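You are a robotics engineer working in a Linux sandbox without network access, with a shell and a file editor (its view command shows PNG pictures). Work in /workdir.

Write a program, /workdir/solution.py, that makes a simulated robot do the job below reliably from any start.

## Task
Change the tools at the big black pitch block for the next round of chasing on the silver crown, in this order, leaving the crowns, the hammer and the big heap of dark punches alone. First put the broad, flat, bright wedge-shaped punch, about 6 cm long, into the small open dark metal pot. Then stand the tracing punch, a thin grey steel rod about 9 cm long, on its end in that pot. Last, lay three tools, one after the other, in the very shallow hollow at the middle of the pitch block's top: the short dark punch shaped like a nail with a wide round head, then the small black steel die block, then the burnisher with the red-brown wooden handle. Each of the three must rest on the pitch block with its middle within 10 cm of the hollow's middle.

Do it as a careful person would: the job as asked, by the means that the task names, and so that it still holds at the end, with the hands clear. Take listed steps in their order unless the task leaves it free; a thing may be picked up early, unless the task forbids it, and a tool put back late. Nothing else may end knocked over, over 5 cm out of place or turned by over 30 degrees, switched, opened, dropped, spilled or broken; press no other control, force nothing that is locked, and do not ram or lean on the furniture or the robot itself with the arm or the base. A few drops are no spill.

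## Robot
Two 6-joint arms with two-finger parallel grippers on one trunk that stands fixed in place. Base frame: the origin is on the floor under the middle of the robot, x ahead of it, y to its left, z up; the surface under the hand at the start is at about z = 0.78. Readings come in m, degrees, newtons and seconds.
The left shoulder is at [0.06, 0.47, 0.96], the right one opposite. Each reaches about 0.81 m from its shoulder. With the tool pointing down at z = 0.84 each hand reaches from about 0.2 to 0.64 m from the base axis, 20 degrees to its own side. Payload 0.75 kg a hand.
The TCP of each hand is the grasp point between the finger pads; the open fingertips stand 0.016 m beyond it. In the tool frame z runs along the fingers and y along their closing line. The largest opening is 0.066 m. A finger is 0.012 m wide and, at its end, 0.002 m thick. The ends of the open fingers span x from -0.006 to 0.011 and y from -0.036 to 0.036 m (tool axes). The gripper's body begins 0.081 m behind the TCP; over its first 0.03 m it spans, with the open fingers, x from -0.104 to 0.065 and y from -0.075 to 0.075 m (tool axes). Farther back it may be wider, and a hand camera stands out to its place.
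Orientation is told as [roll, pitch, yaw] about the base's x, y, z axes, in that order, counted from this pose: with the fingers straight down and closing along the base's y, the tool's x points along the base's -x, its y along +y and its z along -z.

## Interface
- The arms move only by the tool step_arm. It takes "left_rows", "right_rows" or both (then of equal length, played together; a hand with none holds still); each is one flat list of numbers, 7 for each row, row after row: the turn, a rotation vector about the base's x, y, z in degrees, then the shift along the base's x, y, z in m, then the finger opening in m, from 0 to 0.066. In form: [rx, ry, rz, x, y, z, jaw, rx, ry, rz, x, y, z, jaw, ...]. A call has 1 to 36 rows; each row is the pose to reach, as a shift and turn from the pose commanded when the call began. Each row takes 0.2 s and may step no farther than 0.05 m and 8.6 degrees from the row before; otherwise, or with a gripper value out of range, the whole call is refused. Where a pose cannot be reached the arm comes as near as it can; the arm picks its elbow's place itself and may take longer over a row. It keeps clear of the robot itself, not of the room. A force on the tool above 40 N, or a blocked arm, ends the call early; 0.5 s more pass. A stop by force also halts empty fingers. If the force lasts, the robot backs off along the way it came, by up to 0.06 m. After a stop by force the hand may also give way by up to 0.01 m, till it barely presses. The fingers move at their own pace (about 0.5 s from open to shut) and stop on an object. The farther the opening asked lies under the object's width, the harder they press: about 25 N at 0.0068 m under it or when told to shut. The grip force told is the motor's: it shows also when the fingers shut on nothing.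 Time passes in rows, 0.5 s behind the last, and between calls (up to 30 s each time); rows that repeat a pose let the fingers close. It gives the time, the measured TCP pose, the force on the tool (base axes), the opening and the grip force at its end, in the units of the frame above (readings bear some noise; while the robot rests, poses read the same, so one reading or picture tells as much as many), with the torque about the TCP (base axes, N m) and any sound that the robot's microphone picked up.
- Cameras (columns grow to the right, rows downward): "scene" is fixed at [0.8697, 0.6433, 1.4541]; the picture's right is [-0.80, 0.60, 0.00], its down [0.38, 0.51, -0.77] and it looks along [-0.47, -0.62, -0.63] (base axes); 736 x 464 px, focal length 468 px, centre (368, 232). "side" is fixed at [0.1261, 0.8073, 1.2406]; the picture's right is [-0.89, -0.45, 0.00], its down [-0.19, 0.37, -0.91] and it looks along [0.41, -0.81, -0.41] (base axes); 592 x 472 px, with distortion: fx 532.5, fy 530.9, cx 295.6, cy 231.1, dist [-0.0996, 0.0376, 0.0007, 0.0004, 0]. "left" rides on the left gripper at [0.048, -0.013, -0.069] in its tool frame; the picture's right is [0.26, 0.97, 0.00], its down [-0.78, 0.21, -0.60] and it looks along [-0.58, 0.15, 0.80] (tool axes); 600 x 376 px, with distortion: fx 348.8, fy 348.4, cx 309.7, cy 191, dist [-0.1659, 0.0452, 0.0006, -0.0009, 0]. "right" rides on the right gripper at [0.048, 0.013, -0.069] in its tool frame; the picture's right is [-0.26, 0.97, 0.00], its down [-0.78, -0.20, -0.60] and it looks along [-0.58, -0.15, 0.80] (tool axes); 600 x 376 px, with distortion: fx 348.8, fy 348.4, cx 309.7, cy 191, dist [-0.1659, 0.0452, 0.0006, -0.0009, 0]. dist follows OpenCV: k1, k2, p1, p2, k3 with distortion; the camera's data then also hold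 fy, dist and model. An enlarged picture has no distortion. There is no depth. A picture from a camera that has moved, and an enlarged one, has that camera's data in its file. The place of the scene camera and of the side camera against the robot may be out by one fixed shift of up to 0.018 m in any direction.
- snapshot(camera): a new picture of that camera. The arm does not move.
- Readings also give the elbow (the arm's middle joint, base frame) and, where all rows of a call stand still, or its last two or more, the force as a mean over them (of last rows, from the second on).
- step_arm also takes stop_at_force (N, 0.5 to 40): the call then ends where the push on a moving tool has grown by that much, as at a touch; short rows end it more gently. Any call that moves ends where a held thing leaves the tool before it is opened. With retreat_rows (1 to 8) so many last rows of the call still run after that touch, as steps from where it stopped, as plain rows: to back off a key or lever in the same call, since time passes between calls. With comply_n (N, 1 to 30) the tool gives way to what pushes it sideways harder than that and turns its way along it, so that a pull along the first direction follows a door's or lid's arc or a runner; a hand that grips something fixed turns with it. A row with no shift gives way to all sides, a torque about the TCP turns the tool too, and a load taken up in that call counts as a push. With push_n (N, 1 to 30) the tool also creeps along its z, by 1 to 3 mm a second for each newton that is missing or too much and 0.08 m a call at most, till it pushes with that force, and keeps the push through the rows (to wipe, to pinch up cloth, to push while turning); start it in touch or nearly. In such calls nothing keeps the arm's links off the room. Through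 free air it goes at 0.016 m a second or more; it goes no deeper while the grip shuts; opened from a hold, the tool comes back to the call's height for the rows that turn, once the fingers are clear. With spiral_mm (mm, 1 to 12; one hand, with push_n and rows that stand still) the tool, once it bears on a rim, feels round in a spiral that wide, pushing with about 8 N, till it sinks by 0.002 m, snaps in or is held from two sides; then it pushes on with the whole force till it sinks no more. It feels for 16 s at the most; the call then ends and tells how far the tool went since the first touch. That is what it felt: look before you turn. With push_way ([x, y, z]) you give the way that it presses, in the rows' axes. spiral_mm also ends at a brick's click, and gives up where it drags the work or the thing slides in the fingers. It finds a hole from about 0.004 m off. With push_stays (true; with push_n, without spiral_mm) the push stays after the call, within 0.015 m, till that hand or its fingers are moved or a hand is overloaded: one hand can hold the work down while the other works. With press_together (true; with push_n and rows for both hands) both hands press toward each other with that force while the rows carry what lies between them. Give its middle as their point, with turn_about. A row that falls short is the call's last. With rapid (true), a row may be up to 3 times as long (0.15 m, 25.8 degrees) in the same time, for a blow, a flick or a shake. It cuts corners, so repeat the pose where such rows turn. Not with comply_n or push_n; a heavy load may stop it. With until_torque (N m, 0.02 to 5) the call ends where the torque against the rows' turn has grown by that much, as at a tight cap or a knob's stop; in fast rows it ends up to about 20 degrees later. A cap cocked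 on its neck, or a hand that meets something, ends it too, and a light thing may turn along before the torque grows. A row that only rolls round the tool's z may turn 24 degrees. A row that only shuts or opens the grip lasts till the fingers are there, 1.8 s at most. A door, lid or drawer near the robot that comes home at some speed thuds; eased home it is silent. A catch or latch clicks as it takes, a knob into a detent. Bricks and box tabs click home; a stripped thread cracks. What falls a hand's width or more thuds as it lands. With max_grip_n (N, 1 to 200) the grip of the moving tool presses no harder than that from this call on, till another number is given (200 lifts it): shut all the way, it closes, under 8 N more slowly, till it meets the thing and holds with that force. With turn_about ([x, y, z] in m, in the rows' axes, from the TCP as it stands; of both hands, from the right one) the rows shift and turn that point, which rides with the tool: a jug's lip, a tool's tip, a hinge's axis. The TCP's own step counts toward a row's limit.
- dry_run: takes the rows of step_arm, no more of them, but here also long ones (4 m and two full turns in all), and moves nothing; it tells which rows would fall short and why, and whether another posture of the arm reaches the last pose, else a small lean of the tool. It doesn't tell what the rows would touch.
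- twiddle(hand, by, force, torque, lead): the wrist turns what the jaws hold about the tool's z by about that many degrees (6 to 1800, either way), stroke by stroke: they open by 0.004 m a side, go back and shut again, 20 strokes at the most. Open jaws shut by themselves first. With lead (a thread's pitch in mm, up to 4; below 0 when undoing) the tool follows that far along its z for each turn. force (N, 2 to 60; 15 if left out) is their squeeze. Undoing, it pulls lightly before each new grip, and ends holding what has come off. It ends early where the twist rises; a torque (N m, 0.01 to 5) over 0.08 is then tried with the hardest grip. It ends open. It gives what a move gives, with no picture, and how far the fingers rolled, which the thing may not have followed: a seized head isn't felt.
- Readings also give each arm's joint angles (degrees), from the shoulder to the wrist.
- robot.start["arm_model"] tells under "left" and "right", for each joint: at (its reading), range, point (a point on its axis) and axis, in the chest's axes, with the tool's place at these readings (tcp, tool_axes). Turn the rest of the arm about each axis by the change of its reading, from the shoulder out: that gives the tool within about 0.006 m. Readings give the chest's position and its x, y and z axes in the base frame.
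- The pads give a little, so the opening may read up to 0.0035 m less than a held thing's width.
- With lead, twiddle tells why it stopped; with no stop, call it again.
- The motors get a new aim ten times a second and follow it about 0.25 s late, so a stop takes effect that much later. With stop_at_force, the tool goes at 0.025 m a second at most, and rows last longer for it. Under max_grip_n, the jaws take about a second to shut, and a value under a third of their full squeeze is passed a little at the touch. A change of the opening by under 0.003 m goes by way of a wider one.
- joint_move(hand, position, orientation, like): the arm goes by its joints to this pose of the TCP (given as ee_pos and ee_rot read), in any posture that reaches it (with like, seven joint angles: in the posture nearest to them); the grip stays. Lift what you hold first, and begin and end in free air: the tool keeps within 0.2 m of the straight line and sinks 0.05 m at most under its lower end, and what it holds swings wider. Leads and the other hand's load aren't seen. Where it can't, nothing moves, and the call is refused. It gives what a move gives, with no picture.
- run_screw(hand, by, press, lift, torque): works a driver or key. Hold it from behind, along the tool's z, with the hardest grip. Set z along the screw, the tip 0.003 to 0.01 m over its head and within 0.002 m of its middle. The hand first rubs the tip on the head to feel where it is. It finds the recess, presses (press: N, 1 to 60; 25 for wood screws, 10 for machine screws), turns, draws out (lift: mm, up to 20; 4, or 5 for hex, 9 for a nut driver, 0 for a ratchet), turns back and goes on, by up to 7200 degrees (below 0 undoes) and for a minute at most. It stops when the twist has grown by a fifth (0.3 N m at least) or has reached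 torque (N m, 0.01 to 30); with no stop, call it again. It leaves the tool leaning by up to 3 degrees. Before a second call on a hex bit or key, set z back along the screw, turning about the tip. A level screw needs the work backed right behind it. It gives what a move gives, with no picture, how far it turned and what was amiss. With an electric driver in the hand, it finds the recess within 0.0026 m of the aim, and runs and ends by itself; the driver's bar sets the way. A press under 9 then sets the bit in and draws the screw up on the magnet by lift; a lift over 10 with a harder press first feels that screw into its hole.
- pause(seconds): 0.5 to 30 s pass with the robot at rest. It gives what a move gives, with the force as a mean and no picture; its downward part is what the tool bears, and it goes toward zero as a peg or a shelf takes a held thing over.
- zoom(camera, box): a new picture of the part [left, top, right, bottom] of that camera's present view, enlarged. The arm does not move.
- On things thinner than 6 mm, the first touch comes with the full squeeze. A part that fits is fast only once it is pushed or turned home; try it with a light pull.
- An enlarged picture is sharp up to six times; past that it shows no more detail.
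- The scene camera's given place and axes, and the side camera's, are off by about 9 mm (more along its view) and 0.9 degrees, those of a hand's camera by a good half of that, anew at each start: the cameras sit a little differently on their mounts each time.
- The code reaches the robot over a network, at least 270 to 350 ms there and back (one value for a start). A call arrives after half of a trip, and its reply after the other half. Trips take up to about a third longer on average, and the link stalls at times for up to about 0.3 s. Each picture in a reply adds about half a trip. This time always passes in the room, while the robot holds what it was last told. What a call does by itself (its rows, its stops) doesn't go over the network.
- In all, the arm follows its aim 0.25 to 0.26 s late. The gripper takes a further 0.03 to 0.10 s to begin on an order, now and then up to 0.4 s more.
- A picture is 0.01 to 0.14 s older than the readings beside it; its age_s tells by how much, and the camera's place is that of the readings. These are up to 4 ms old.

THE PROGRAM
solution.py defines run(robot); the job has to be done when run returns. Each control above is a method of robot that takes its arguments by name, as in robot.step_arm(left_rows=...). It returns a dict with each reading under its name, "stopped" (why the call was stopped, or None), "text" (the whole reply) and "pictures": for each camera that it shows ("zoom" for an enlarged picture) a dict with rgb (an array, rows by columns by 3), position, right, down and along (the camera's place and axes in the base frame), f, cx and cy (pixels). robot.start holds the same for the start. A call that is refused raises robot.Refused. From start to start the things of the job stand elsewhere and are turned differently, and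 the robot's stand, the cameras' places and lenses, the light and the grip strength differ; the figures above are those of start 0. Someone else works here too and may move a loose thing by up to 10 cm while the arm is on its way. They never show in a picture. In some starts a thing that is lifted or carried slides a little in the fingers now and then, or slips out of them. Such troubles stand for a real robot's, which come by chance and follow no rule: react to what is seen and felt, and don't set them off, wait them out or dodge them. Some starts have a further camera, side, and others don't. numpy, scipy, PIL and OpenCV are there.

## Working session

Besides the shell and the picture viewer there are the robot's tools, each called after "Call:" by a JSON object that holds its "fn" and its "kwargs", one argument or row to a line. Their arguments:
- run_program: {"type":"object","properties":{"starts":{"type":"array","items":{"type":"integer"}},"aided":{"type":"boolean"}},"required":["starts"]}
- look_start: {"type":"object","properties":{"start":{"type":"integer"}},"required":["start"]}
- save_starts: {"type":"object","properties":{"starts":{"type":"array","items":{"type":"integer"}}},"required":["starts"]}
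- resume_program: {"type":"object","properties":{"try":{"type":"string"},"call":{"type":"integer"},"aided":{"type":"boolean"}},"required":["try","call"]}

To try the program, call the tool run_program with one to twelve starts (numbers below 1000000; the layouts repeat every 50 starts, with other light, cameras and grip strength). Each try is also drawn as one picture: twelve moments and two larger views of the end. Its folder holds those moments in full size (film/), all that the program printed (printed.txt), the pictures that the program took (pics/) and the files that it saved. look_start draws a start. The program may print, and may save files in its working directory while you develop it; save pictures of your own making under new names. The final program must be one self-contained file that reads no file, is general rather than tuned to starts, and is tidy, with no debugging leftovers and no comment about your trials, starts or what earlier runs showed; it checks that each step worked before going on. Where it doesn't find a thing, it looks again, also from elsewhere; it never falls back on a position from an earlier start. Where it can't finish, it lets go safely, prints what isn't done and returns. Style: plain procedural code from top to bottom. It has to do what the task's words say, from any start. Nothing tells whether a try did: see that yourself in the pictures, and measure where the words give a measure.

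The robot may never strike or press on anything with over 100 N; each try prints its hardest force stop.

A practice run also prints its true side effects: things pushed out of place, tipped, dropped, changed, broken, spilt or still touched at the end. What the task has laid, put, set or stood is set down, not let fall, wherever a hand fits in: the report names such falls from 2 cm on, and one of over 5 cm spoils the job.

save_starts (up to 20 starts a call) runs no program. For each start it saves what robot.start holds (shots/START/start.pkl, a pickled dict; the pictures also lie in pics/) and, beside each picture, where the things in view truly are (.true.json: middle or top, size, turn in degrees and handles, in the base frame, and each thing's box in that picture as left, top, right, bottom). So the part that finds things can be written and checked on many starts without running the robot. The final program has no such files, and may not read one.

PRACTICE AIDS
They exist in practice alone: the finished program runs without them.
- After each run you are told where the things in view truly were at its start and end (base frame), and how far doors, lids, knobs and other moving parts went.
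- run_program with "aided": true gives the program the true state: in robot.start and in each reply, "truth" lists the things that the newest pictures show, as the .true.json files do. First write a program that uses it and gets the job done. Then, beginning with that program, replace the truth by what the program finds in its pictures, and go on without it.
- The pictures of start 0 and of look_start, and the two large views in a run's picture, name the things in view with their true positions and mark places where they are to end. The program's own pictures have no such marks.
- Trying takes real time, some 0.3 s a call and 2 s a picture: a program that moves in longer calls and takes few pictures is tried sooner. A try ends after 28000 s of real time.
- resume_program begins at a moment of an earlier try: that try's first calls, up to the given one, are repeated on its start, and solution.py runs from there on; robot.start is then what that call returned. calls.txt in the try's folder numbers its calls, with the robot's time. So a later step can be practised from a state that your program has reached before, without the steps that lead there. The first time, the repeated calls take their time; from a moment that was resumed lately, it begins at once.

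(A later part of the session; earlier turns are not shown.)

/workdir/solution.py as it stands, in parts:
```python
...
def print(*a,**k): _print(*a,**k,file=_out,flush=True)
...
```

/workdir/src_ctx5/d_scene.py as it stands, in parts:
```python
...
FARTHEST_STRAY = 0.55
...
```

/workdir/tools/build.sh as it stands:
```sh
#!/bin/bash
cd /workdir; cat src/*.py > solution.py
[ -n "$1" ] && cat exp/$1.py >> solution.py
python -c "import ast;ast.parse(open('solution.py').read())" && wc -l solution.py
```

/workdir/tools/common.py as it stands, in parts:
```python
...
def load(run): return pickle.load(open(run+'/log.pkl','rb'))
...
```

Call:
{"fn": "run_program", "kwargs": {
  "starts": [250,251,253,254,255,256,258,259,260,261]
}}

```text
start 250: the program ran to its end; ended at 396 s after 213 calls; force stops 0; side effects: none; picture: runs/037_start250/film.png
truly, at the start (base frame, m): broad punch middle [0.48, 0.08, 0.854], turned -90.0 degrees; punch pot middle [0.586, 0.401, 0.807], turned 0.0 degrees; tracing punch middle [0.44, -0.04, 0.854], turned -90.0 degrees; punch pot top [0.586, 0.401, 0.784], turned 0.0 degrees; doming punch middle [0.51, 0.427, 0.785], turned 22.0 degrees; pitch block hollow top [0.555, 0.022, 0.842], turned 90.0 degrees; steel die block middle [0.343, 0.358, 0.788], turned -91.0 degrees; burnisher middle [0.491, -0.498, 0.788], turned -105.0 degrees; pitch block middle [0.518, 0.023, 0.819], turned 90.0 degrees
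truly, at the end (base frame, m): broad punch middle [0.592, 0.394, 0.812], turned 131.0 degrees; punch pot middle [0.583, 0.404, 0.807], turned -1.0 degrees; tracing punch middle [0.569, 0.424, 0.824], turned -46.0 degrees; punch pot top [0.583, 0.404, 0.784], turned -1.0 degrees; doming punch middle [0.559, 0.008, 0.848], turned -30.0 degrees; pitch block hollow top [0.555, 0.022, 0.842], turned 90.0 degrees; steel die block middle [0.565, 0.089, 0.85], turned -30.0 degrees; burnisher middle [0.55, -0.041, 0.863], turned 15.0 degrees; scale tare button middle [0.594, 0.535, 0.799], slid to -0.0 (shut 0.0, open 0.002)
truly, parts that move: scale tare button slides from 0 (shut) to 2 (open) mm: -0 at the start, -0 to -0 on the way, -0 at the end; far left upper drawer slides from 0 (shut) to 340 (open) mm: 0 at the start, 0 to 0 on the way, 0 at the end

start 251: the program ran to its end; ended at 410 s after 211 calls; force stops 0; side effects: none; picture: runs/037_start251/film.png
truly, at the start (base frame, m): broad punch middle [0.48, 0.08, 0.854], turned -90.0 degrees; punch pot middle [0.633, 0.37, 0.807], turned -151.0 degrees; tracing punch middle [0.44, -0.04, 0.854], turned -90.0 degrees; punch pot top [0.633, 0.37, 0.784], turned -151.0 degrees; doming punch middle [0.451, 0.31, 0.785], turned -28.0 degrees; pitch block hollow top [0.555, 0.022, 0.842], turned 90.0 degrees; steel die block middle [0.395, 0.421, 0.788], turned 27.0 degrees; burnisher middle [0.487, -0.424, 0.788], turned 177.0 degrees; pitch block middle [0.518, 0.023, 0.819], turned 90.0 degrees; silver offcut middle [0.544, 0.055, 0.843], turned 90.0 degrees; scale tare button middle [0.594, 0.535, 0.799], slid to -0.0 (shut 0.0, open 0.002); middle left upper drawer middle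 [0.477, -0.175, 0.637], slid to 0.0 (shut 0.0, open 0.34)
truly, at the end (base frame, m): broad punch middle [0.638, 0.361, 0.812], turned 118.0 degrees; punch pot middle [0.631, 0.373, 0.807], turned -150.0 degrees; tracing punch middle [0.624, 0.397, 0.824], turned -69.0 degrees; punch pot top [0.631, 0.373, 0.784], turned -150.0 degrees; doming punch middle [0.544, 0.007, 0.847], turned -45.0 degrees; pitch block hollow top [0.555, 0.022, 0.842], turned 90.0 degrees; steel die block middle [0.561, 0.092, 0.85], turned 149.0 degrees; burnisher middle [0.546, -0.042, 0.863], turned 15.0 degrees; scale tare button middle [0.594, 0.535, 0.799], slid to -0.0 (shut 0.0, open 0.002)
truly, parts that move: scale tare button slides from 0 (shut) to 2 (open) mm: -0 at the start, -0 to -0 on the way, -0 at the end; middle left upper drawer slides from 0 (shut) to 340 (open) mm: 0 at the start, 0 to 0 on the way, 0 at the end

start 253: the program ran to its end; ended at 432 s after 215 calls; force stops 0; side effects: none; picture: runs/037_start253/film.png
truly, at the start (base frame, m): broad punch middle [0.48, 0.03, 0.854], turned -90.0 degrees; punch pot middle [0.684, 0.313, 0.807], turned -24.0 degrees; tracing punch middle [0.44, -0.09, 0.854], turned -90.0 degrees; punch pot top [0.684, 0.313, 0.784], turned -24.0 degrees; doming punch middle [0.54, 0.295, 0.785], turned 1.0 degrees; pitch block hollow top [0.555, -0.028, 0.842], turned 90.0 degrees; steel die block middle [0.393, 0.368, 0.788], turned 154.0 degrees; burnisher middle [0.668, -0.369, 0.788], turned -19.0 degrees; pitch block middle [0.518, -0.027, 0.819], turned 90.0 degrees; silver offcut middle [0.544, 0.005, 0.843], turned 90.0 degrees
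truly, at the end (base frame, m): broad punch middle [0.69, 0.306, 0.812], turned 125.0 degrees; punch pot middle [0.683, 0.317, 0.807], turned -21.0 degrees; tracing punch middle [0.671, 0.339, 0.824], turned -60.0 degrees; punch pot top [0.683, 0.317, 0.784], turned -21.0 degrees; doming punch middle [0.545, -0.043, 0.847], turned -46.0 degrees; pitch block hollow top [0.555, -0.028, 0.842], turned 90.0 degrees; steel die block middle [0.565, 0.041, 0.85], turned -135.0 degrees; burnisher middle [0.548, -0.091, 0.863], turned 15.0 degrees; scale middle [0.68, 0.54, 0.789], turned -90.0 degrees
truly, parts that move: scale tare button slides from 0 (shut) to 2 (open) mm: -0 at the start, -0 to -0 on the way, -0 at the end; far left upper drawer slides from 0 (shut) to 340 (open) mm: 0 at the start, 0 to 0 on the way, 0 at the end; middle left upper drawer slides from 0 (shut) to 340 (open) mm: 0 at the start, 0 to 0 on the way, 0 at the end

start 254: the program ran to its end; ended at 413 s after 221 calls; force stops 0; side effects: none; picture: runs/037_start254/film.png
truly, at the start (base frame, m): broad punch middle [0.48, 0.03, 0.854], turned -90.0 degrees; punch pot middle [0.701, 0.291, 0.807], turned 27.0 degrees; tracing punch middle [0.44, -0.09, 0.854], turned -90.0 degrees; punch pot top [0.701, 0.291, 0.784], turned 27.0 degrees; doming punch middle [0.506, 0.283, 0.785], turned -100.0 degrees; pitch block hollow top [0.555, -0.028, 0.842], turned 90.0 degrees; steel die block middle [0.364, 0.267, 0.788], turned 19.0 degrees; burnisher middle [0.498, -0.54, 0.788], turned -142.0 degrees; pitch block middle [0.518, -0.027, 0.819], turned 90.0 degrees; silver offcut middle [0.544, 0.005, 0.843], turned 90.0 degrees; middle left upper drawer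 middle [0.477, -0.225, 0.637], slid to 0.0 (shut 0.0, open 0.34); scale tare button middle [0.594, 0.485, 0.799], slid to -0.0 (shut 0.0, open 0.002)
truly, at the end (base frame, m): broad punch middle [0.714, 0.276, 0.815], turned 132.0 degrees; punch pot middle [0.7, 0.292, 0.807], turned 26.0 degrees; tracing punch middle [0.687, 0.312, 0.824], turned -51.0 degrees; punch pot top [0.7, 0.292, 0.784], turned 26.0 degrees; doming punch middle [0.535, -0.041, 0.847], turned -44.0 degrees; pitch block hollow top [0.555, -0.028, 0.842], turned 90.0 degrees; steel die block middle [0.566, 0.041, 0.85], turned -45.0 degrees; burnisher middle [0.562, -0.083, 0.862], turned 45.0 degrees; scale tare button middle [0.594, 0.485, 0.799], slid to -0.0 (shut 0.0, open 0.002); scale middle [0.68, 0.54, 0.789], turned -90.0 degrees
truly, parts that move: middle left upper drawer slides from 0 (shut) to 340 (open) mm: 0 at the start, 0 to 0 on the way, 0 at the end; scale tare button slides from 0 (shut) to 2 (open) mm: -0 at the start, -0 to -0 on the way, -0 at the end; far left upper drawer slides from 0 (shut) to 340 (open) mm: 0 at the start, 0 to 0 on the way, 0 at the end; far left lower drawer slides from 0 (shut) to 340 (open) mm: 0 at the start, 0 to 0 on the way, 0 at the end

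start 255: the program ran to its end; ended at 396 s after 212 calls; force stops 0; side effects: none; picture: runs/037_start255/film.png
truly, at the start (base frame, m): broad punch middle [0.43, 0.08, 0.854], turned -90.0 degrees; punch pot middle [0.565, 0.444, 0.807], turned -139.0 degrees; tracing punch middle [0.39, -0.04, 0.854], turned -90.0 degrees; punch pot top [0.565, 0.444, 0.784], turned -139.0 degrees; doming punch middle [0.495, 0.351, 0.785], turned 133.0 degrees; pitch block hollow top [0.505, 0.022, 0.842], turned 90.0 degrees; steel die block middle [0.306, 0.397, 0.788], turned -13.0 degrees; burnisher middle [0.474, -0.504, 0.788], turned -149.0 degrees; pitch block middle [0.468, 0.023, 0.819], turned 90.0 degrees
truly, at the end (base frame, m): broad punch middle [0.57, 0.457, 0.812], turned -111.0 degrees; punch pot middle [0.565, 0.444, 0.807], turned -138.0 degrees; tracing punch middle [0.565, 0.419, 0.824], turned 95.0 degrees; punch pot top [0.565, 0.444, 0.784], turned -138.0 degrees; doming punch middle [0.507, 0.013, 0.848], turned 165.0 degrees; pitch block hollow top [0.505, 0.022, 0.842], turned 90.0 degrees; steel die block middle [0.527, 0.081, 0.851], turned 119.0 degrees; burnisher middle [0.5, -0.041, 0.863], turned 15.0 degrees; scale tare button middle [0.544, 0.535, 0.799], slid to -0.0 (shut 0.0, open 0.002); scale middle [0.63, 0.59, 0.789], turned -90.0 degrees
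truly, parts that move: scale tare button slides from 0 (shut) to 2 (open) mm: -0 at the start, -0 to -0 on the way, -0 at the end; far left upper drawer slides from 0 (shut) to 340 (open) mm: 0 at the start, 0 to 0 on the way, 0 at the end

start 256: the program ran to its end; ended at 441 s after 225 calls; force stops 0; side effects: none; picture: runs/037_start256/film.png
truly, at the start (base frame, m): broad punch middle [0.48, 0.03, 0.854], turned -90.0 degrees; punch pot middle [0.665, 0.351, 0.807], turned -88.0 degrees; tracing punch middle [0.44, -0.09, 0.854], turned -90.0 degrees; punch pot top [0.665, 0.351, 0.784], turned -88.0 degrees; doming punch middle [0.477, 0.324, 0.785], turned 153.0 degrees; pitch block hollow top [0.555, -0.028, 0.842], turned 90.0 degrees; steel die block middle [0.35, 0.272, 0.788], turned -120.0 degrees; burnisher middle [0.695, -0.467, 0.788], turned -68.0 degrees; silver offcut middle [0.544, 0.005, 0.843], turned 90.0 degrees; pitch block middle [0.518, -0.027, 0.819], turned 90.0 degrees; scale tare button middle [0.594, 0.485, 0.799], slid to -0.0 (shut 0.0, open 0.002)
truly, at the end (base frame, m): broad punch middle [0.672, 0.34, 0.814], turned 122.0 degrees; punch pot middle [0.662, 0.354, 0.807], turned -87.0 degrees; tracing punch middle [0.651, 0.376, 0.824], turned -58.0 degrees; punch pot top [0.662, 0.354, 0.784], turned -87.0 degrees; doming punch middle [0.529, -0.034, 0.847], turned 130.0 degrees; pitch block hollow top [0.555, -0.028, 0.842], turned 90.0 degrees; steel die block middle [0.562, 0.04, 0.85], turned -31.0 degrees; burnisher middle [0.552, -0.078, 0.862], turned 16.0 degrees; scale tare button middle [0.594, 0.485, 0.799], slid to -0.0 (shut 0.0, open 0.002); scale middle [0.68, 0.54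, 0.789], turned -90.0 degrees
truly, parts that move: scale tare button slides from 0 (shut) to 2 (open) mm: -0 at the start, -0 to -0 on the way, -0 at the end; middle left upper drawer slides from 0 (shut) to 340 (open) mm: 0 at the start, 0 to 0 on the way, 0 at the end

start 258: the program ran to its end; ended at 405 s after 216 calls; force stops 0; side effects: none; picture: runs/037_start258/film.png
truly, at the start (base frame, m): broad punch middle [0.48, 0.08, 0.854], turned -90.0 degrees; punch pot middle [0.534, 0.354, 0.807], turned -63.0 degrees; tracing punch middle [0.44, -0.04, 0.854], turned -90.0 degrees; punch pot top [0.534, 0.354, 0.784], turned -63.0 degrees; doming punch middle [0.457, 0.31, 0.785], turned -42.0 degrees; pitch block hollow top [0.555, 0.022, 0.842], turned 90.0 degrees; steel die block middle [0.422, 0.351, 0.788], turned -87.0 degrees; burnisher middle [0.529, -0.338, 0.788], turned 59.0 degrees; pitch block middle [0.518, 0.023, 0.819], turned 90.0 degrees; middle left upper drawer middle [0.477, -0.175, 0.637], slid to 0.0 (shut 0.0, open 0.34)
truly, at the end (base frame, m): broad punch middle [0.536, 0.342, 0.812], turned 101.0 degrees; punch pot middle [0.533, 0.356, 0.807], turned -64.0 degrees; tracing punch middle [0.53, 0.38, 0.824], turned -94.0 degrees; punch pot top [0.533, 0.356, 0.784], turned -64.0 degrees; doming punch middle [0.542, 0.007, 0.847], turned -31.0 degrees; pitch block hollow top [0.555, 0.022, 0.842], turned 90.0 degrees; steel die block middle [0.564, 0.089, 0.85], turned -31.0 degrees; burnisher middle [0.549, -0.043, 0.863], turned 30.0 degrees
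truly, parts that move: middle left upper drawer slides from 0 (shut) to 340 (open) mm: 0 at the start, 0 to 0 on the way, 0 at the end; far left upper drawer slides from 0 (shut) to 340 (open) mm: 0 at the start, 0 to 0 on the way, 0 at the end; scale tare button slides from 0 (shut) to 2 (open) mm: -0 at the start, -0 to -0 on the way, -0 at the end

start 259: the program ran to its end; ended at 426 s after 220 calls; force stops 0; side effects: none; picture: runs/037_start259/film.png
truly, at the start (base frame, m): broad punch middle [0.53, 0.03, 0.854], turned -90.0 degrees; punch pot middle [0.737, 0.381, 0.807], turned 176.0 degrees; tracing punch middle [0.49, -0.09, 0.854], turned -90.0 degrees; punch pot top [0.737, 0.381, 0.784], turned 176.0 degrees; doming punch middle [0.567, 0.324, 0.785], turned 107.0 degrees; pitch block hollow top [0.605, -0.028, 0.842], turned 90.0 degrees; steel die block middle [0.434, 0.338, 0.788], turned -99.0 degrees; burnisher middle [0.538, -0.394, 0.788], turned -171.0 degrees; pitch block middle [0.568, -0.027, 0.819], turned 90.0 degrees
truly, at the end (base frame, m): broad punch middle [0.746, 0.377, 0.812], turned 154.0 degrees; punch pot middle [0.734, 0.383, 0.807], turned 175.0 degrees; tracing punch middle [0.715, 0.397, 0.824], turned -30.0 degrees; punch pot top [0.734, 0.383, 0.784], turned 175.0 degrees; doming punch middle [0.576, -0.033, 0.848], turned 130.0 degrees; pitch block hollow top [0.605, -0.028, 0.842], turned 90.0 degrees; steel die block middle [0.577, 0.036, 0.852], turned -65.0 degrees; burnisher middle [0.571, -0.09, 0.87], turned 16.0 degrees; scale tare button middle [0.644, 0.485, 0.799], slid to -0.0 (shut 0.0, open 0.002)
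truly, parts that move: scale tare button slides from 0 (shut) to 2 (open) mm: -0 at the start, -0 to -0 on the way, -0 at the end; middle left upper drawer slides from 0 (shut) to 340 (open) mm: 0 at the start, 0 to 0 on the way, 0 at the end; far left upper drawer slides from 0 (shut) to 340 (open) mm: 0 at the start, 0 to 0 on the way, 0 at the end

start 260: the program ran to its end; ended at 440 s after 222 calls; force stops 0; side effects: none; picture: runs/037_start260/film.png
truly, at the start (base frame, m): broad punch middle [0.48, 0.08, 0.854], turned -90.0 degrees; punch pot middle [0.712, 0.345, 0.807], turned -26.0 degrees; tracing punch middle [0.44, -0.04, 0.854], turned -90.0 degrees; punch pot top [0.712, 0.345, 0.784], turned -26.0 degrees; doming punch middle [0.442, 0.368, 0.785], turned 89.0 degrees; pitch block hollow top [0.555, 0.022, 0.842], turned 90.0 degrees; steel die block middle [0.394, 0.322, 0.788], turned 109.0 degrees; burnisher middle [0.638, -0.397, 0.788], turned -105.0 degrees; pitch block middle [0.518, 0.023, 0.819], turned 90.0 degrees; silver offcut middle [0.544, 0.055, 0.843], turned 90.0 degrees
truly, at the end (base frame, m): broad punch middle [0.724, 0.335, 0.813], turned 136.0 degrees; punch pot middle [0.711, 0.346, 0.807], turned -26.0 degrees; tracing punch middle [0.699, 0.366, 0.824], turned -50.0 degrees; punch pot top [0.711, 0.346, 0.784], turned -26.0 degrees; doming punch middle [0.547, 0.009, 0.847], turned 135.0 degrees; pitch block hollow top [0.555, 0.022, 0.842], turned 90.0 degrees; steel die block middle [0.566, 0.089, 0.85], turned 150.0 degrees; burnisher middle [0.566, -0.039, 0.861], turned -150.0 degrees; scale tare button middle [0.594, 0.535, 0.799], slid to -0.0 (shut 0.0, open 0.002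)
truly, parts that move: scale tare button slides from 0 (shut) to 2 (open) mm: -0 at the start, -0 to -0 on the way, -0 at the end; far left upper drawer slides from 0 (shut) to 340 (open) mm: 0 at the start, 0 to 0 on the way, 0 at the end; middle left upper drawer slides from 0 (shut) to 340 (open) mm: 0 at the start, 0 to 0 on the way, 0 at the end

start 261: the program ran to its end; ended at 423 s after 219 calls; force stops 0; side effects: none; picture: runs/037_start261/film.png
truly, at the start (base frame, m): broad punch middle [0.48, 0.08, 0.854], turned -90.0 degrees; punch pot middle [0.75, 0.406, 0.807], turned 85.0 degrees; tracing punch middle [0.44, -0.04, 0.854], turned -90.0 degrees; punch pot top [0.75, 0.406, 0.784], turned 85.0 degrees; doming punch middle [0.519, 0.317, 0.785], turned 68.0 degrees; pitch block hollow top [0.555, 0.022, 0.842], turned 90.0 degrees; steel die block middle [0.416, 0.325, 0.788], turned -87.0 degrees; burnisher middle [0.495, -0.397, 0.788], turned 177.0 degrees; pitch block middle [0.518, 0.023, 0.819], turned 90.0 degrees; scale tare button middle [0.594, 0.535, 0.799], slid to -0.0 (shut 0.0, open 0.002); silver offcut middle [0.544, 0.055, 0.843], turned 90.0 degrees; scale middle [0.68, 0.59, 0.789], turned -90.0 degrees
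truly, at the end (base frame, m): broad punch middle [0.768, 0.405, 0.814], turned -179.0 degrees; punch pot middle [0.749, 0.405, 0.807], turned 85.0 degrees; tracing punch middle [0.727, 0.396, 0.823], turned 17.0 degrees; punch pot top [0.749, 0.405, 0.784], turned 85.0 degrees; doming punch middle [0.545, 0.011, 0.847], turned 135.0 degrees; pitch block hollow top [0.555, 0.022, 0.842], turned 90.0 degrees; steel die block middle [0.568, 0.087, 0.85], turned -32.0 degrees; burnisher middle [0.542, -0.04, 0.863], turned 14.0 degrees; scale tare button middle [0.594, 0.535, 0.799], slid to -0.0 (shut 0.0, open 0.002)
truly, parts that move: scale tare button slides from 0 (shut) to 2 (open) mm: -0 at the start, -0 to -0 on the way, -0 at the end; middle left upper drawer slides from 0 (shut) to 340 (open) mm: 0 at the start, 0 to 0 on the way, 0 at the end
```

```bash
cd /workdir
grep -E 'False|STOP|stopped|Not|cannot|search|SOUND|CRASH' runs/037_*/trace.txt | cut -c1-170
```

```text
runs/037_start251/trace.txt:#111 t  231  lies_still -> False nail punch [453.6 308.7 784.9 -28.1] sc 0.86 0.82 0.82 (cpu 0.2)
runs/037_start251/trace.txt:#111 t  231 grasp -> False nail punch w 66.1 (cpu 0.3)
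runs/037_start255/trace.txt:#108 t  219  head_shows -> False  (cpu 0.7)
```

View /workdir/runs/037_start259/film.png

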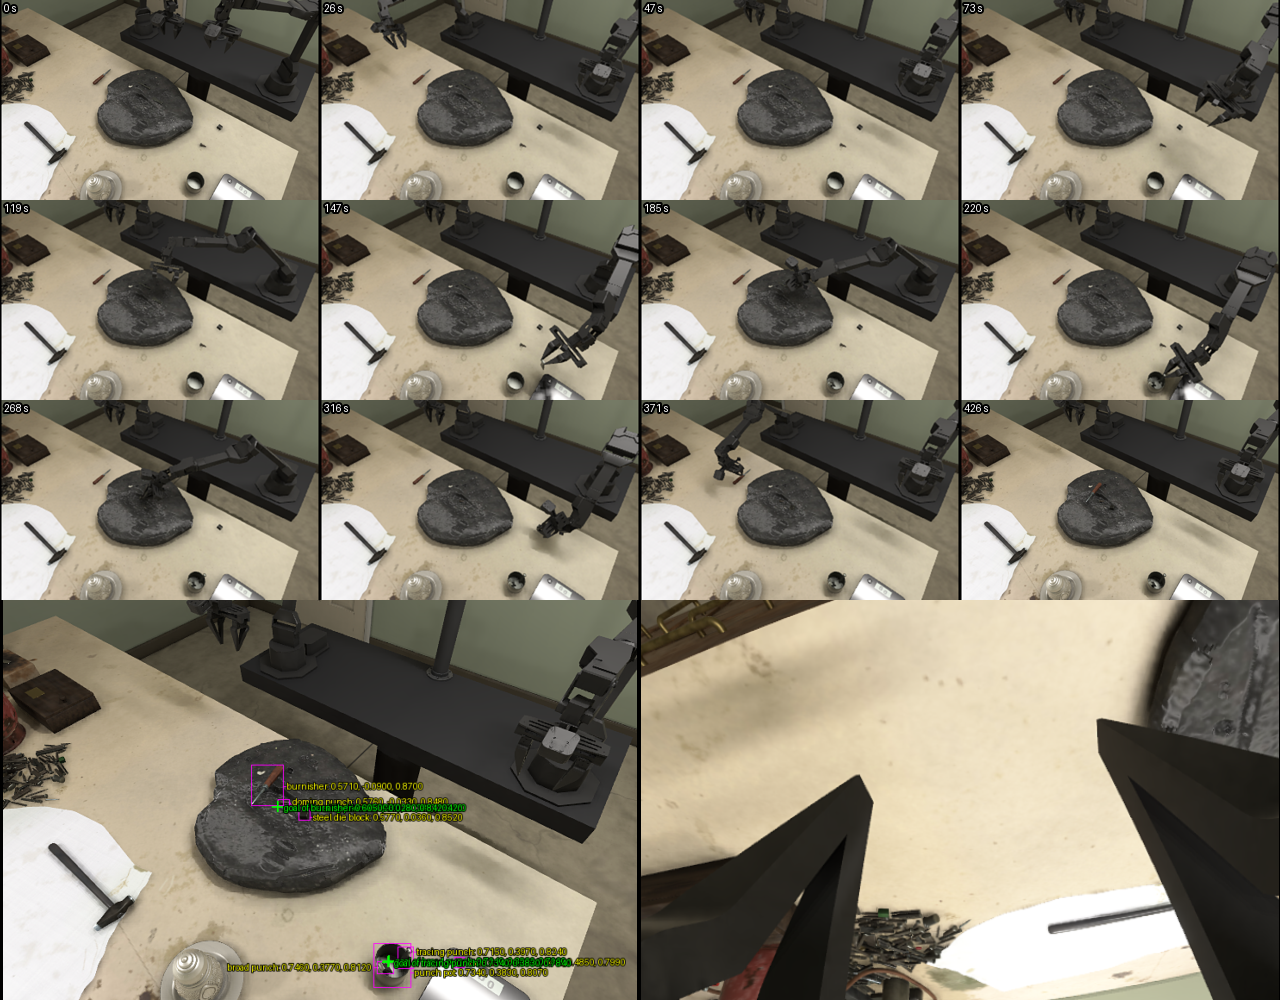

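```bash
cd /workdir && tools/build.sh && python - <<'E'
import re,ast,collections
s=open('solution.py').read();t=ast.parse(s)
names=[n.name for n in t.body if isinstance(n,ast.FunctionDef)]+[x.id for n in t.body if isinstance(n,ast.Assign) for tt in n.targets for x in ast.walk(tt) if isinstance(x,ast.Name)]
print('unused',[n for n in names if len(re.findall(r'\b%s\b'%n,s))<2])
for f in [n for n in ast.walk(t) if isinstance(n,ast.FunctionDef)]:
    st={x.id for x in ast.walk(f) if isinstance(x,ast.Name) and isinstance(x.ctx,ast.Store)}|{a.arg for a in f.args.args}
    ld={x.id for x in ast.walk(f) if isinstance(x,ast.Name) and isinstance(x.ctx,ast.Load)}
    if st-ld-{'_'}: print(f.name,st-ld)
print(collections.Counter(min(len(l)//10*10,160) for l in s.split('\n') if len(l)>=120))
print([ (i+1,len(l)) for i,l in enumerate(s.split('\n')) if len(l)>140])
print([n.name for n in t.body if isinstance(n,ast.FunctionDef) and not ast.get_docstring(n)])
E
python - <<'E'
import json,glob
for t in json.load(open('/workdir/shots/0/pics/000_scene.true.json'))['things']:
    if 'pitch' in t['name'] or 'burn' in t['name']: print(t)
E
```

```text
1185 solution.py
unused []
Counter({120: 40, 130: 18, 140: 8, 150: 2})
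[(396, 143), (512, 141), (574, 142), (807, 147), (893, 141), (914, 148), (921, 151), (965, 154)]
['turned', 'back', 'length', 'combinations', 'joint_margin', 'read_arm', 'correct_arm', 'go_straight', 'set_jaw', 'in_hollow', 'take_view', 'camera_pose', 'finger_rings', 'sample', 'level_grid', 'disc', 'fingertip_corners', 'held_points', 'surface_points', 'hand_cost', 'cheapest', 'free_way', 'rest_height', 'spot_of', 'is_fair', 'arm_for', 'hover_pose', 'pot_view_pose', 'forget', 'is_found', 'let_go', 'run']
{'name': 'pitch block hollow', 'top': [0.555, 0.022, 0.842], 'size': [0.14, 0.06], 'yaw': 90.0}
{'name': 'burnisher', 'centre': [0.491, -0.498, 0.788], 'size': [0.157, 0.02, 0.02], 'yaw': -105.0, 'tilt': 3, 'foot_top_z': [0.774, 0.802], 'box': [227, 150, 241, 178]}
{'name': 'pitch block', 'centre': [0.518, 0.023, 0.819], 'size': [0.521, 0.473, 0.079], 'yaw': 90.0, 'tilt': 0, 'foot_top_z': [0.78, 0.859], 'box': [204, 184, 441, 361]}
```

```bash
cd /workdir && ls && wc -l src/*.py solution.py && cat tools/build.sh && awk 'length>140{print FILENAME": "FNR": "length}' solution.py
```

```text
R.pkl
exp
obs.pkl
pics
runs
shots
solution.py
src
src_ctx2
src_ctx3
src_ctx4
src_ctx5
start0
tools
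view
   202 src/a_motion.py
   323 src/b_vision.py
   144 src/c_plan.py
   207 src/d_scene.py
   309 src/e_job.py
  1185 solution.py
  2370 total
#!/bin/bash
cd /workdir; cat src/*.py > solution.py
[ -n "$1" ] && cat exp/$1.py >> solution.py
python -c "import ast;ast.parse(open('solution.py').read())" && wc -l solution.py
solution.py: 396: 143
solution.py: 512: 141
solution.py: 574: 142
solution.py: 807: 147
solution.py: 893: 141
solution.py: 914: 148
solution.py: 921: 151
solution.py: 965: 154
```

```bash
cd /workdir && sed -n 1,420p solution.py
```

```text
"""Changes the chasing tools at the pitch block: two punches into the pot, three tools into the hollow."""
from types import SimpleNamespace

import cv2
import numpy as np
from scipy import ndimage
from scipy.optimize import least_squares, minimize
from scipy.spatial import cKDTree
from scipy.spatial.transform import Rotation

UP = np.array([0.0, 0.0, 1.0])
TOOL_DOWN = np.diag([-1.0, 1.0, -1.0])
TOOL_AHEAD = np.array([[0.0, 0.0, 1.0], [0.0, 1.0, 0.0], [-1.0, 0.0, 0.0]])
JOINT_LOW = np.array([-120.0, 12.0, 16.0, -125.0, 14.0, -168.0])
JOINT_HIGH = np.array([120.0, 150.0, 150.0, 125.0, 119.0, 168.0])
JAW_OPEN = 0.066
FINGERTIP = np.array([0.0025, 0.0, 0.016])
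FEEL_STEP = 0.0025


# ---------------------------------------------------------------- arms

def turn(names, *degrees):
    """Rotation matrices for turns about the named axes, each about the axis as turned so far."""
    result = np.eye(3)
    for name, angle in zip(names, degrees):
        i = "xyz".index(name)
        j, k = (i + 1) % 3, (i + 2) % 3
        cos, sin = np.cos(np.radians(angle)), np.sin(np.radians(angle))
        step = np.zeros(np.shape(angle) + (3, 3))
        step[..., i, i], step[..., j, j], step[..., k, k], step[..., k, j], step[..., j, k] = 1, cos, cos, sin, -sin
        result = result @ step
    return result


def turned(axes, vectors):
    return (axes @ np.asarray(vectors)[..., None])[..., 0]


def back(axes):
    return np.swapaxes(axes, -1, -2)


def length(vectors):
    return np.linalg.norm(vectors, axis=-1)


def combinations(*choices):
    return [grid.ravel() for grid in np.meshgrid(*choices, indexing="ij")]


def tool_axes(heading, tilt, roll=0.0):
    """Fingers tilted from straight down toward a heading, then rolled about themselves."""
    return turn("zyz", heading, -np.asarray(tilt), roll) @ TOOL_DOWN


def forward(arm, q):
    """TCP and tool axes for the angles q = (heading, upper arm's rise, elbow's bend, forearm roll, wrist pitch, roll)."""
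    upper = turn("zy", q[..., 0], -q[..., 1])
    fore = upper @ turn("y", q[..., 2])
    axes = fore @ turn("xyx", q[..., 3], q[..., 4], q[..., 5]) @ TOOL_AHEAD
    return arm.shoulder + arm.links[0] * upper[..., 0] + arm.links[1] * fore[..., 0] + arm.links[2] * axes[..., 2], axes


def inverse(arm, pos, axes):
    """The angles that reach these poses with the elbow up and the wrist bent down."""
    upper, fore, hand = arm.links
    wrist = pos - hand * axes[..., 2] - arm.shoulder
    span = length(wrist)
    heading = np.degrees(np.arctan2(wrist[..., 1], wrist[..., 0]))
    bend = np.arccos(np.clip((span ** 2 - upper ** 2 - fore ** 2) / (2 * upper * fore), -1, 1))
    rise = np.degrees(np.arcsin(wrist[..., 2] / span) + np.arctan2(fore * np.sin(bend), upper + fore * np.cos(bend)))
    bend = np.degrees(bend)
    m = back(turn("zy", heading, bend - rise)) @ axes @ TOOL_AHEAD.T
    wrist_angles = np.degrees([np.arctan2(m[..., 1, 0], -m[..., 2, 0]), np.arccos(np.clip(m[..., 0, 0], -1, 1)),
                               np.arctan2(m[..., 0, 1], m[..., 0, 2])])
    return np.stack([heading, rise, bend, *wrist_angles], -1)


def joint_margin(q):
    return np.minimum(q - JOINT_LOW, JOINT_HIGH - q).min(-1)


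def make_arm(robot, name):
    """An arm's state. Its errors are six joint offsets, then the turn and the shift of its camera; calibrate finds them."""
    model, pic = robot.start["arm_model"][name], robot.start["pictures"][name]
    shoulder, elbow, wrist = (np.array(model["point"][i]) for i in (1, 3, 5))
    arm = SimpleNamespace(robot=robot, name=name, side=1 if name == "left" else -1, shoulder=shoulder + robot.start["chest position"],
                          links=length([elbow - shoulder, wrist - elbow, model["tcp"] - wrist]), errors=np.zeros(12),
                          jaw=JAW_OPEN, held=None)
    read_arm(arm, robot.start)
    arm.camera_axes = arm.axes.T @ np.array([pic["right"], pic["down"], pic["along"]]).T
    arm.camera_told = arm.axes.T @ (pic["position"] - arm.pos)
    arm.camera_pos = arm.camera_told
    command_present_pose(arm)
    return arm


def read_arm(arm, reply):
    axes = turn("zyx", *reply[arm.name + "_ee_rot"][::-1]) @ TOOL_DOWN
    arm.told = inverse(arm, np.array(reply[arm.name + "_ee_pos"]), axes)
    arm.width = reply[arm.name + "_grip_width"]
    arm.push = reply[arm.name + "_ft_force"][2]
    correct_arm(arm)


def correct_arm(arm):
    arm.q = arm.told + arm.errors[:6]
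    arm.pos, arm.axes = forward(arm, arm.q)


def command(arm, control, **arguments):
    """Makes a call that moves an arm, and takes its readings. Returns what cut it short, or None."""
    try:
        reply = control(**arguments)
    except arm.robot.Refused as refusal:
        return str(refusal) or "refused"
    read_arm(arm, reply)
    return reply["stopped"] or next((key for key in reply if "out of reach" in key), None)


def command_present_pose(arm):
    """Rows count from the pose last commanded, so that pose has to be a known one."""
    arm.sent = arm.told.copy()
    pos, axes = forward(arm, arm.sent)
    angles = Rotation.from_matrix(axes @ TOOL_DOWN).as_euler("xyz", degrees=True)
    command(arm, arm.robot.joint_move, hand=arm.name, position=pos.tolist(), orientation=angles.tolist())


def send(arm, aims, jaw):
    """Plays joint aims as rows. Returns whether all of them ran."""
    for first in range(0, len(aims), 36):
        part = aims[first:first + 36]
        (pos, axes), (from_pos, from_axes) = forward(arm, part), forward(arm, arm.sent)
        spin = Rotation.from_matrix(axes @ from_axes.T).as_rotvec(degrees=True)
        rows = np.c_[spin, pos - from_pos, np.full(len(pos), jaw)]
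        trouble = command(arm, arm.robot.step_arm, **{arm.name + "_rows": rows.ravel().tolist()})
        arm.jaw, arm.sent = jaw, part[-1]
        if trouble:
            print("The %s arm stopped: %s" % (arm.name, trouble))
            command_present_pose(arm)
            return False
    return True


def friction_lead(arm, q, way):
    """How far each joint's aim must lie ahead of it for it to move the given way, in degrees."""
    reach = length((forward(arm, q)[0] - arm.shoulder)[:2])
    return np.where(way > 0, [0.14, 0.05 + 4.3 * reach, 0.0, 0.15, 0.3, 0.15], [-0.14, reach - 0.4, -0.75, -0.25, -0.45, -0.15])


def follow(arm, path, jaw=None, step=0.035):
    """Runs through joint angles in rows of at most one step, making up for the joints' friction."""
    aims, at = [arm.sent], arm.q
    for q in path:
        moving = np.abs(q - at) > 0.1
        aims.append(np.where(moving, q - arm.errors[:6] + friction_lead(arm, q, q - at), aims[-1]))
        at = np.where(moving, q, at)
    aims = np.array(aims)
    pos, axes = forward(arm, aims)
    spin = np.degrees(Rotation.from_matrix(axes[1:] @ back(axes[:-1])).magnitude())
    cost = np.max([length(np.diff(pos, axis=0)) / step, spin / 7.0, np.abs(np.diff(aims, axis=0)).max(1) / 9.0], 0)
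    time = np.r_[0, np.cumsum(cost + 1e-6)]
    ticks = np.linspace(0, time[-1], int(time[-1]) + 2)[1:]
    rows = np.array([np.interp(ticks, time, aims[:, j]) for j in range(6)]).T
    return send(arm, np.r_[rows, rows[-1:]], arm.jaw if jaw is None else jaw)


def go_straight(arm, pos, axes, jaw=None, step=0.02):
    share = np.linspace(0, 1, 11)[1:, None]
    spin = Rotation.from_matrix(axes @ arm.axes.T).as_rotvec()
    path = inverse(arm, arm.pos + share * (pos - arm.pos), Rotation.from_rotvec(share * spin).as_matrix() @ arm.axes)
    return follow(arm, np.clip(path, JOINT_LOW - 4, JOINT_HIGH + 4), jaw, step)


def set_jaw(arm, jaw):
    return send(arm, np.array([arm.sent] * 4), jaw)


def feel_down(arm, pos, axes, above, beyond):
    """Lowers the tool in small steps till it bears on something near a pose, and eases off. Returns whether it does.

    The shoulder does the lowering and no joint turns back, so friction stays the same and a halt means a touch.
    """
    goal, wrist = inverse(arm, pos, axes), pos - arm.links[2] * axes[:, 2] - arm.shoulder
    swing = wrist * wrist[2] - UP * (wrist @ wrist)
    step = inverse(arm, pos - FEEL_STEP * swing / swing[2], axes) - goal
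    run_up = goal - np.outer(above / FEEL_STEP + np.arange(3, -1, -1), step)
    if not (go_straight(arm, *forward(arm, run_up[0]), step=0.012) and follow(arm, run_up[1:], step=0.012)):
        return False
    heights, pushes = [arm.pos[2] - pos[2]], [arm.push]
    while heights[-1] > -beyond:
        if not send(arm, (arm.sent + step)[None], arm.jaw):
            return abs(arm.pos[2] - pos[2]) < 2 * FEEL_STEP
        heights.append(arm.pos[2] - pos[2])
        pushes.append(arm.push)
        halted = len(heights) > 3 and heights[-4] - heights[-1] < 0.0015
        if halted or (pushes[-1] - np.median(pushes[:-1]) > 6 and heights[-2] - heights[-1] < 0.001):
            lost = np.sum(1 + np.diff(heights[-4:]) / FEEL_STEP)
            send(arm, (arm.sent - (lost + 1) * step)[None], arm.jaw)
            return heights[-1] < above + 2 * FEEL_STEP
    return False


# ---------------------------------------------------------------- shapes

BENCH = 0.78
HOLLOW = 0.843
BLOCK_TOP = 0.851
POT_RADIUS, POT_HEIGHT, POT_DEPTH = 0.031, 0.055, 0.051
ROUND = [(1, 0.2), (0.85, 0.57), (0.57, 0.85), (0.2, 1)]
SQUARE = [(1, 0.65), (0.75, 1)]
BLOCK_RADII = np.array([201, 200, 196, 194, 196, 200, 206, 215, 226, 240, 259, 274, 270, 254, 245, 243, 246, 254, 262,
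                        274, 290, 304, 308, 301, 290, 276, 264, 238, 208, 196, 199, 207, 207, 206, 205, 204, 201]) / 1000
BLOCK_INSETS, BLOCK_LEVELS = np.array([0, 0.0005, 0.005, 0.016, 0.034, 0.06]), np.array([BENCH, 0.803, 0.815, 0.83, 0.841, BLOCK_TOP])


def loft(sections, corners, droop=0.0):
    """A lying tool's surface as rings of points, from (place along it, half width, half height) in mm; its tip is at +x."""
    ring = np.array([(a * y, b * z) for y, z in corners for a in (-1, 1) for b in (-1, 1)])
    rings = np.array([np.c_[np.full(len(ring), x), ring * (w, h)] for x, w, h in sections]) / 1000
    return rings @ turn("y", droop).T


def pot_rings():
    """The pot's outside about the middle of its rim."""
    rim = turn("z", np.arange(0, 360, 10))[:, :, 0] * (POT_RADIUS + 0.002)
    return np.array([rim, rim - POT_HEIGHT * UP])


def block_rings():
    """The pitch block as upright sections that run outward from the middle of its hollow."""
    radii = np.c_[BLOCK_RADII[:, None] - BLOCK_INSETS, np.zeros(len(BLOCK_RADII))]
    spokes = turn("z", np.linspace(0, 360, len(BLOCK_RADII)))[:, None, :, 0]
    return spokes * radii[..., None] + np.r_[BLOCK_LEVELS, HOLLOW][:, None] * UP


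SHAPES = {
    "pot": pot_rings(),
    "broad punch": loft([(-31, 6, 2.5), (-29, 9.5, 4.5), (-27, 7.5, 3), (-3, 6.8, 3), (12, 8.6, 2), (31, 9.3, 0.7)], SQUARE, 2),
    "tracing punch": loft([(-40, 3, 2.5), (-38, 5.3, 4.5), (-35, 4, 3), (15, 3.9, 3), (40, 3, 1)], SQUARE, 2),
    "nail punch": loft([(-14.5, 2, 2), (-12.8, 5.5, 5.5), (-10.5, 7.6, 7.6), (-7.5, 3.5, 3.5), (5, 3.5, 3.5), (14.5, 1.7, 1.7)], ROUND, 12),
    "die block": loft([(-11.5, 8.3, 6.8), (-10.3, 9.5, 8), (10.3, 9.5, 8), (11.5, 8.3, 6.8)], SQUARE),
    "burnisher": loft([(-78.5, 5, 5), (-73, 10, 10), (-48, 10, 10), (2, 7, 7)], ROUND, 3),
}
# Weights of the logarithms of red, green and blue that tell a thing from the pitch, and grey steel from the bench.
TINTS = {"broad punch": (-8, 18, -10), "tracing punch": (-8, 18, -10), "nail punch": (3, 7, -10), "die block": (4, 8, -12),
         "burnisher": (2.5, -2.5, 0)}
BENCH_TINTS = {"broad punch": (-20, 20, 0), "tracing punch": (-20, 20, 0), "die block": (-8, 4, 4)}


def placed(rings, pose):
    """Points of a shape at pose = (x, y, z, yaw)."""
    return rings @ turn("z", pose[3]).T + pose[:3]


def inside_block(block, points):
    """How far points lie inside the block's outline, seen from above; below zero outside it."""
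    offset = points[..., :2] - block[:2]
    angle = np.degrees(np.arctan2(offset[..., 1], offset[..., 0])) - block[3]
    return np.interp(angle % 360, np.linspace(0, 360, len(BLOCK_RADII)), BLOCK_RADII) - length(offset)


def in_hollow(block, points):
    return (np.abs((points[..., :2] - block[:2]) @ turn("z", block[3])[:2, :2]) < (0.045, 0.085)).all(-1)


def ground(block, points):
    """The height of the bench or the block under points."""
    if block is None:
        return np.full(points.shape[:-1], BENCH)
    return np.where(in_hollow(block, points), HOLLOW, np.interp(inside_block(block, points), BLOCK_INSETS, BLOCK_LEVELS))


# ---------------------------------------------------------------- pictures

def take_view(arm):
    return make_view(arm, arm.robot.snapshot(camera=arm.name)["pictures"][arm.name])


def make_view(arm, pic):
    """A hand camera's picture with the joint readings that go with it."""
    axes = np.array([pic["right"], pic["down"], pic["along"]]).T @ arm.camera_axes.T
    view = SimpleNamespace(arm=arm, told=inverse(arm, pic["position"] - axes @ arm.camera_told, axes), jaw=arm.width,
                           rgb=pic["rgb"].astype(np.float32), dist=np.array(pic["dist"]) * [1, 1, 0, 0, 0],
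                           matrix=np.array([[pic["f"], 0, pic["cx"] - 0.5], [0, pic["fy"], pic["cy"] - 0.5], [0, 0, 1]]))
    correct_view(view)
    return view


def camera_pose(arm, told, errors):
    pos, axes = forward(arm, told + errors[:6])
    return pos + axes @ (arm.camera_pos + errors[9:] / 1000), axes @ turn("xyz", *errors[6:9]) @ arm.camera_axes


def correct_view(view):
    """Brings a view's camera pose up to date with the calibration, and masks the fingers out."""
    view.pos, view.axes = camera_pose(view.arm, view.told, view.arm.errors)
    pos, axes = forward(view.arm, view.told + view.arm.errors[:6])
    hidden = sum(fill(project(view, pos + finger_rings(view.jaw, side) @ axes.T), view.rgb.shape[:2]) for side in (-1, 1))
    view.clear = 1 - cv2.dilate((hidden > 0).astype(np.float32), disc(6))


def finger_rings(jaw, side):
    return FINGERTIP + np.array([[(x * (0.005 + 0.25 * b), side * (jaw / 2 + y * (0.002 + 0.45 * b)), -b) for x in (-1, 1) for y in (0, 1)]
                                 for b in np.arange(0, 0.075, 0.01)])


def project(view, points):
    """Pixels of points; those behind or far beside the camera land outside the picture."""
    local = (points - view.pos) @ view.axes
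    flat = np.clip(local[..., :2] / np.maximum(local[..., 2:], 1e-6), -3, 3)
    r2 = np.minimum((flat ** 2).sum(-1, keepdims=True), 2.0)
    return flat * (1 + view.dist[0] * r2 + view.dist[1] * r2 ** 2) * np.diag(view.matrix)[:2] + view.matrix[:2, 2]


def onto(view, points, z):
    """Where the camera's lines of sight through these points meet a level plane."""
    return view.pos[:2] + (points[..., :2] - view.pos[:2]) * (z - view.pos[2]) / (points[..., 2:] - view.pos[2])


def sample(view, image, points, beyond=0.0):
    return cv2.remap(image, project(view, points).astype(np.float32), None, cv2.INTER_LINEAR, borderValue=beyond)


def level_grid(centre, half, z, cell):
    steps = np.arange(-half, half, cell)
    return np.stack(np.broadcast_arrays(centre[0] + steps, centre[1] + steps[:, None], z), -1)


def disc(radius):
    size = 2 * max(int(round(radius)), 1) + 1
    return cv2.getStructuringElement(cv2.MORPH_ELLIPSE, (size, size))


def fill(rings, size):
    """The silhouette of a shape whose rings are given in pixels."""
    fine = (np.clip(rings, -3000, 3000) * 2 + 0.5) * 16
    canvas = np.zeros(np.multiply(size, 2), np.uint8)
    for pair in np.concatenate([fine[:-1], fine[1:]], 1).astype(np.int32):
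        cv2.fillConvexPoly(canvas, cv2.convexHull(pair), 255, cv2.LINE_8, 4)
    return cv2.resize(canvas, tuple(size[::-1]), interpolation=cv2.INTER_AREA).astype(np.float32) / 255


def lightness(view):
    """Brightness as a share of the bench's."""
    grey = view.rgb.mean(-1)
    return grey / max(float(np.percentile(grey, 95)), 140.0)


def cue(view, name, on_block):
    """How much each pixel looks like the thing: by its tint and glint on the pitch, by its darkness and tint on the bench."""
    grey, colour = view.rgb.mean(-1) + 8, np.log(view.rgb + 8)
    if on_block or name == "burnisher":
        return colour @ np.float32(TINTS[name]) + (name != "burnisher") * np.maximum(grey - 160, 0) / 128
    darkness = -np.log(np.maximum(grey, 0.3 * cv2.GaussianBlur(cv2.dilate(grey, np.ones((41, 41))), (0, 0), 10))) / 0.7
    return darkness + colour @ np.float32(BENCH_TINTS.get(name, (0, 0, 0)))


def bare(block, view, on_block):
    """Which pixels show the block's top, or else may show the bench."""
    if block is None:
        return view.clear > 0.99
    covered = fill(project(view, placed(block_rings(), block)), view.clear.shape)
    return view.clear * (cv2.erode(covered, disc(6)) if on_block else 1 - cv2.dilate(covered, disc(4))) > 0.99


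def likeness(shape, image):
    """The correlation of a silhouette with a cue, lessened where the cue's contrast is faint."""
    if len(shape) < 20:
        return 0.0
    shape, image = shape - shape.mean(), image - image.mean()
    return float(shape @ image / (np.sqrt((shape @ shape) * (image @ image + 0.012 * len(image))) + 1e-9))


def fit_silhouette(view, image, shape_at, start, steps, cost=lambda values: 0.0):
    """Varies the values that place a shape till it covers the cue best.

    The result tells the likeness, the values, the share of the shape's place that is in sight, and the likeness
    over wider surroundings, which is low where the match is only a piece of something larger.
    """
    points = shape_at(start)
    band = min(0.005 * view.matrix[0, 0] / length(points.mean((0, 1)) - view.pos), 12)
    pixels = project(view, points).reshape(-1, 2)
    low = np.clip(pixels.min(0) - 3 * band - 4, -40, 700).astype(int)
    size = (np.clip(pixels.max(0) + 3 * band + 4, -39, 701).astype(int) - low)[::-1]
    image = cv2.warpAffine(image, np.c_[np.eye(2), -low], tuple(size[::-1].tolist()), flags=cv2.INTER_NEAREST, borderValue=np.nan)
    clear = np.isfinite(image)
    draw = lambda values: fill(project(view, shape_at(values)) - low, size)
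    around = lambda shape, width: cv2.dilate(shape, disc(width)) > 0.5
    near = around(draw(start), band) & clear
    result = minimize(lambda values: cost(values) - likeness(draw(values)[near], image[near]), start, method="Nelder-Mead",
                      options=dict(initial_simplex=np.r_[[start], start + steps], maxfev=25 * len(start), xatol=1, fatol=4e-4))
    shape = draw(result.x)
    wide = around(shape, 2.5 * band) & clear
    return SimpleNamespace(score=-result.fun, pose=result.x, seen=clear[around(shape, band / 2)].sum() / max(around(shape, band / 2).sum(), 1),
                           alone=likeness(shape[wide], image[wide]), view=view)


def likely_poses(view, image, rings, grid, count):
    """The best matches of a lying shape's silhouette on a level grid, over all yaws."""
    plan = sample(view, image, grid, np.nan)
    weight = (np.isfinite(plan) & (length(grid - view.pos) < 0.6)).astype(np.float32)
    if weight.sum() < 50:
        return []
    plan, cell, middle = np.nan_to_num(plan - np.nanmean(plan)) * weight, grid[0, 1, 0] - grid[0, 0, 0], np.median(grid[weight > 0], 0)
    offset = (rings[..., 0].max() + rings[..., 0].min()) / 2 * np.array([1, 0, 0])
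    best, yaws = np.zeros_like(plan), np.zeros_like(plan)
    for yaw in np.arange(0, 180, min(0.8 / np.ptp(rings[..., 0]), 30)):
        outline = (onto(view, placed(rings - offset, np.r_[middle, yaw]), middle[2]) - middle[:2]) / cell
        half = int(min(np.abs(outline).max(), 70) + 0.005 / cell) + 1
        shape = fill(outline + half, (2 * half + 1,) * 2)
        near = cv2.dilate((shape > 0.3).astype(np.float32), disc(0.005 / cell))
        count_near, count_in, sum_near, sum_in, squares = (
            cv2.filter2D(a, -1, b, borderType=cv2.BORDER_CONSTANT) + 1e-3
            for a, b in ((weight, near), (weight, shape), (plan, near), (plan, shape), (plan * plan, near)))
        spread = (count_in - count_in ** 2 / count_near) * (squares - sum_near ** 2 / count_near + 0.012 * count_near)
        score = (sum_in - count_in * sum_near / count_near) / np.sqrt(np.maximum(spread, 1e-3))
        score = np.where((count_in > 0.7 * shape.sum()) & (count_near > 0.6 * near.sum()), score * (count_near / near.sum()) ** 0.5, 0)
        yaws, best = np.where(score > best, yaw, yaws), np.maximum(score, best)
```

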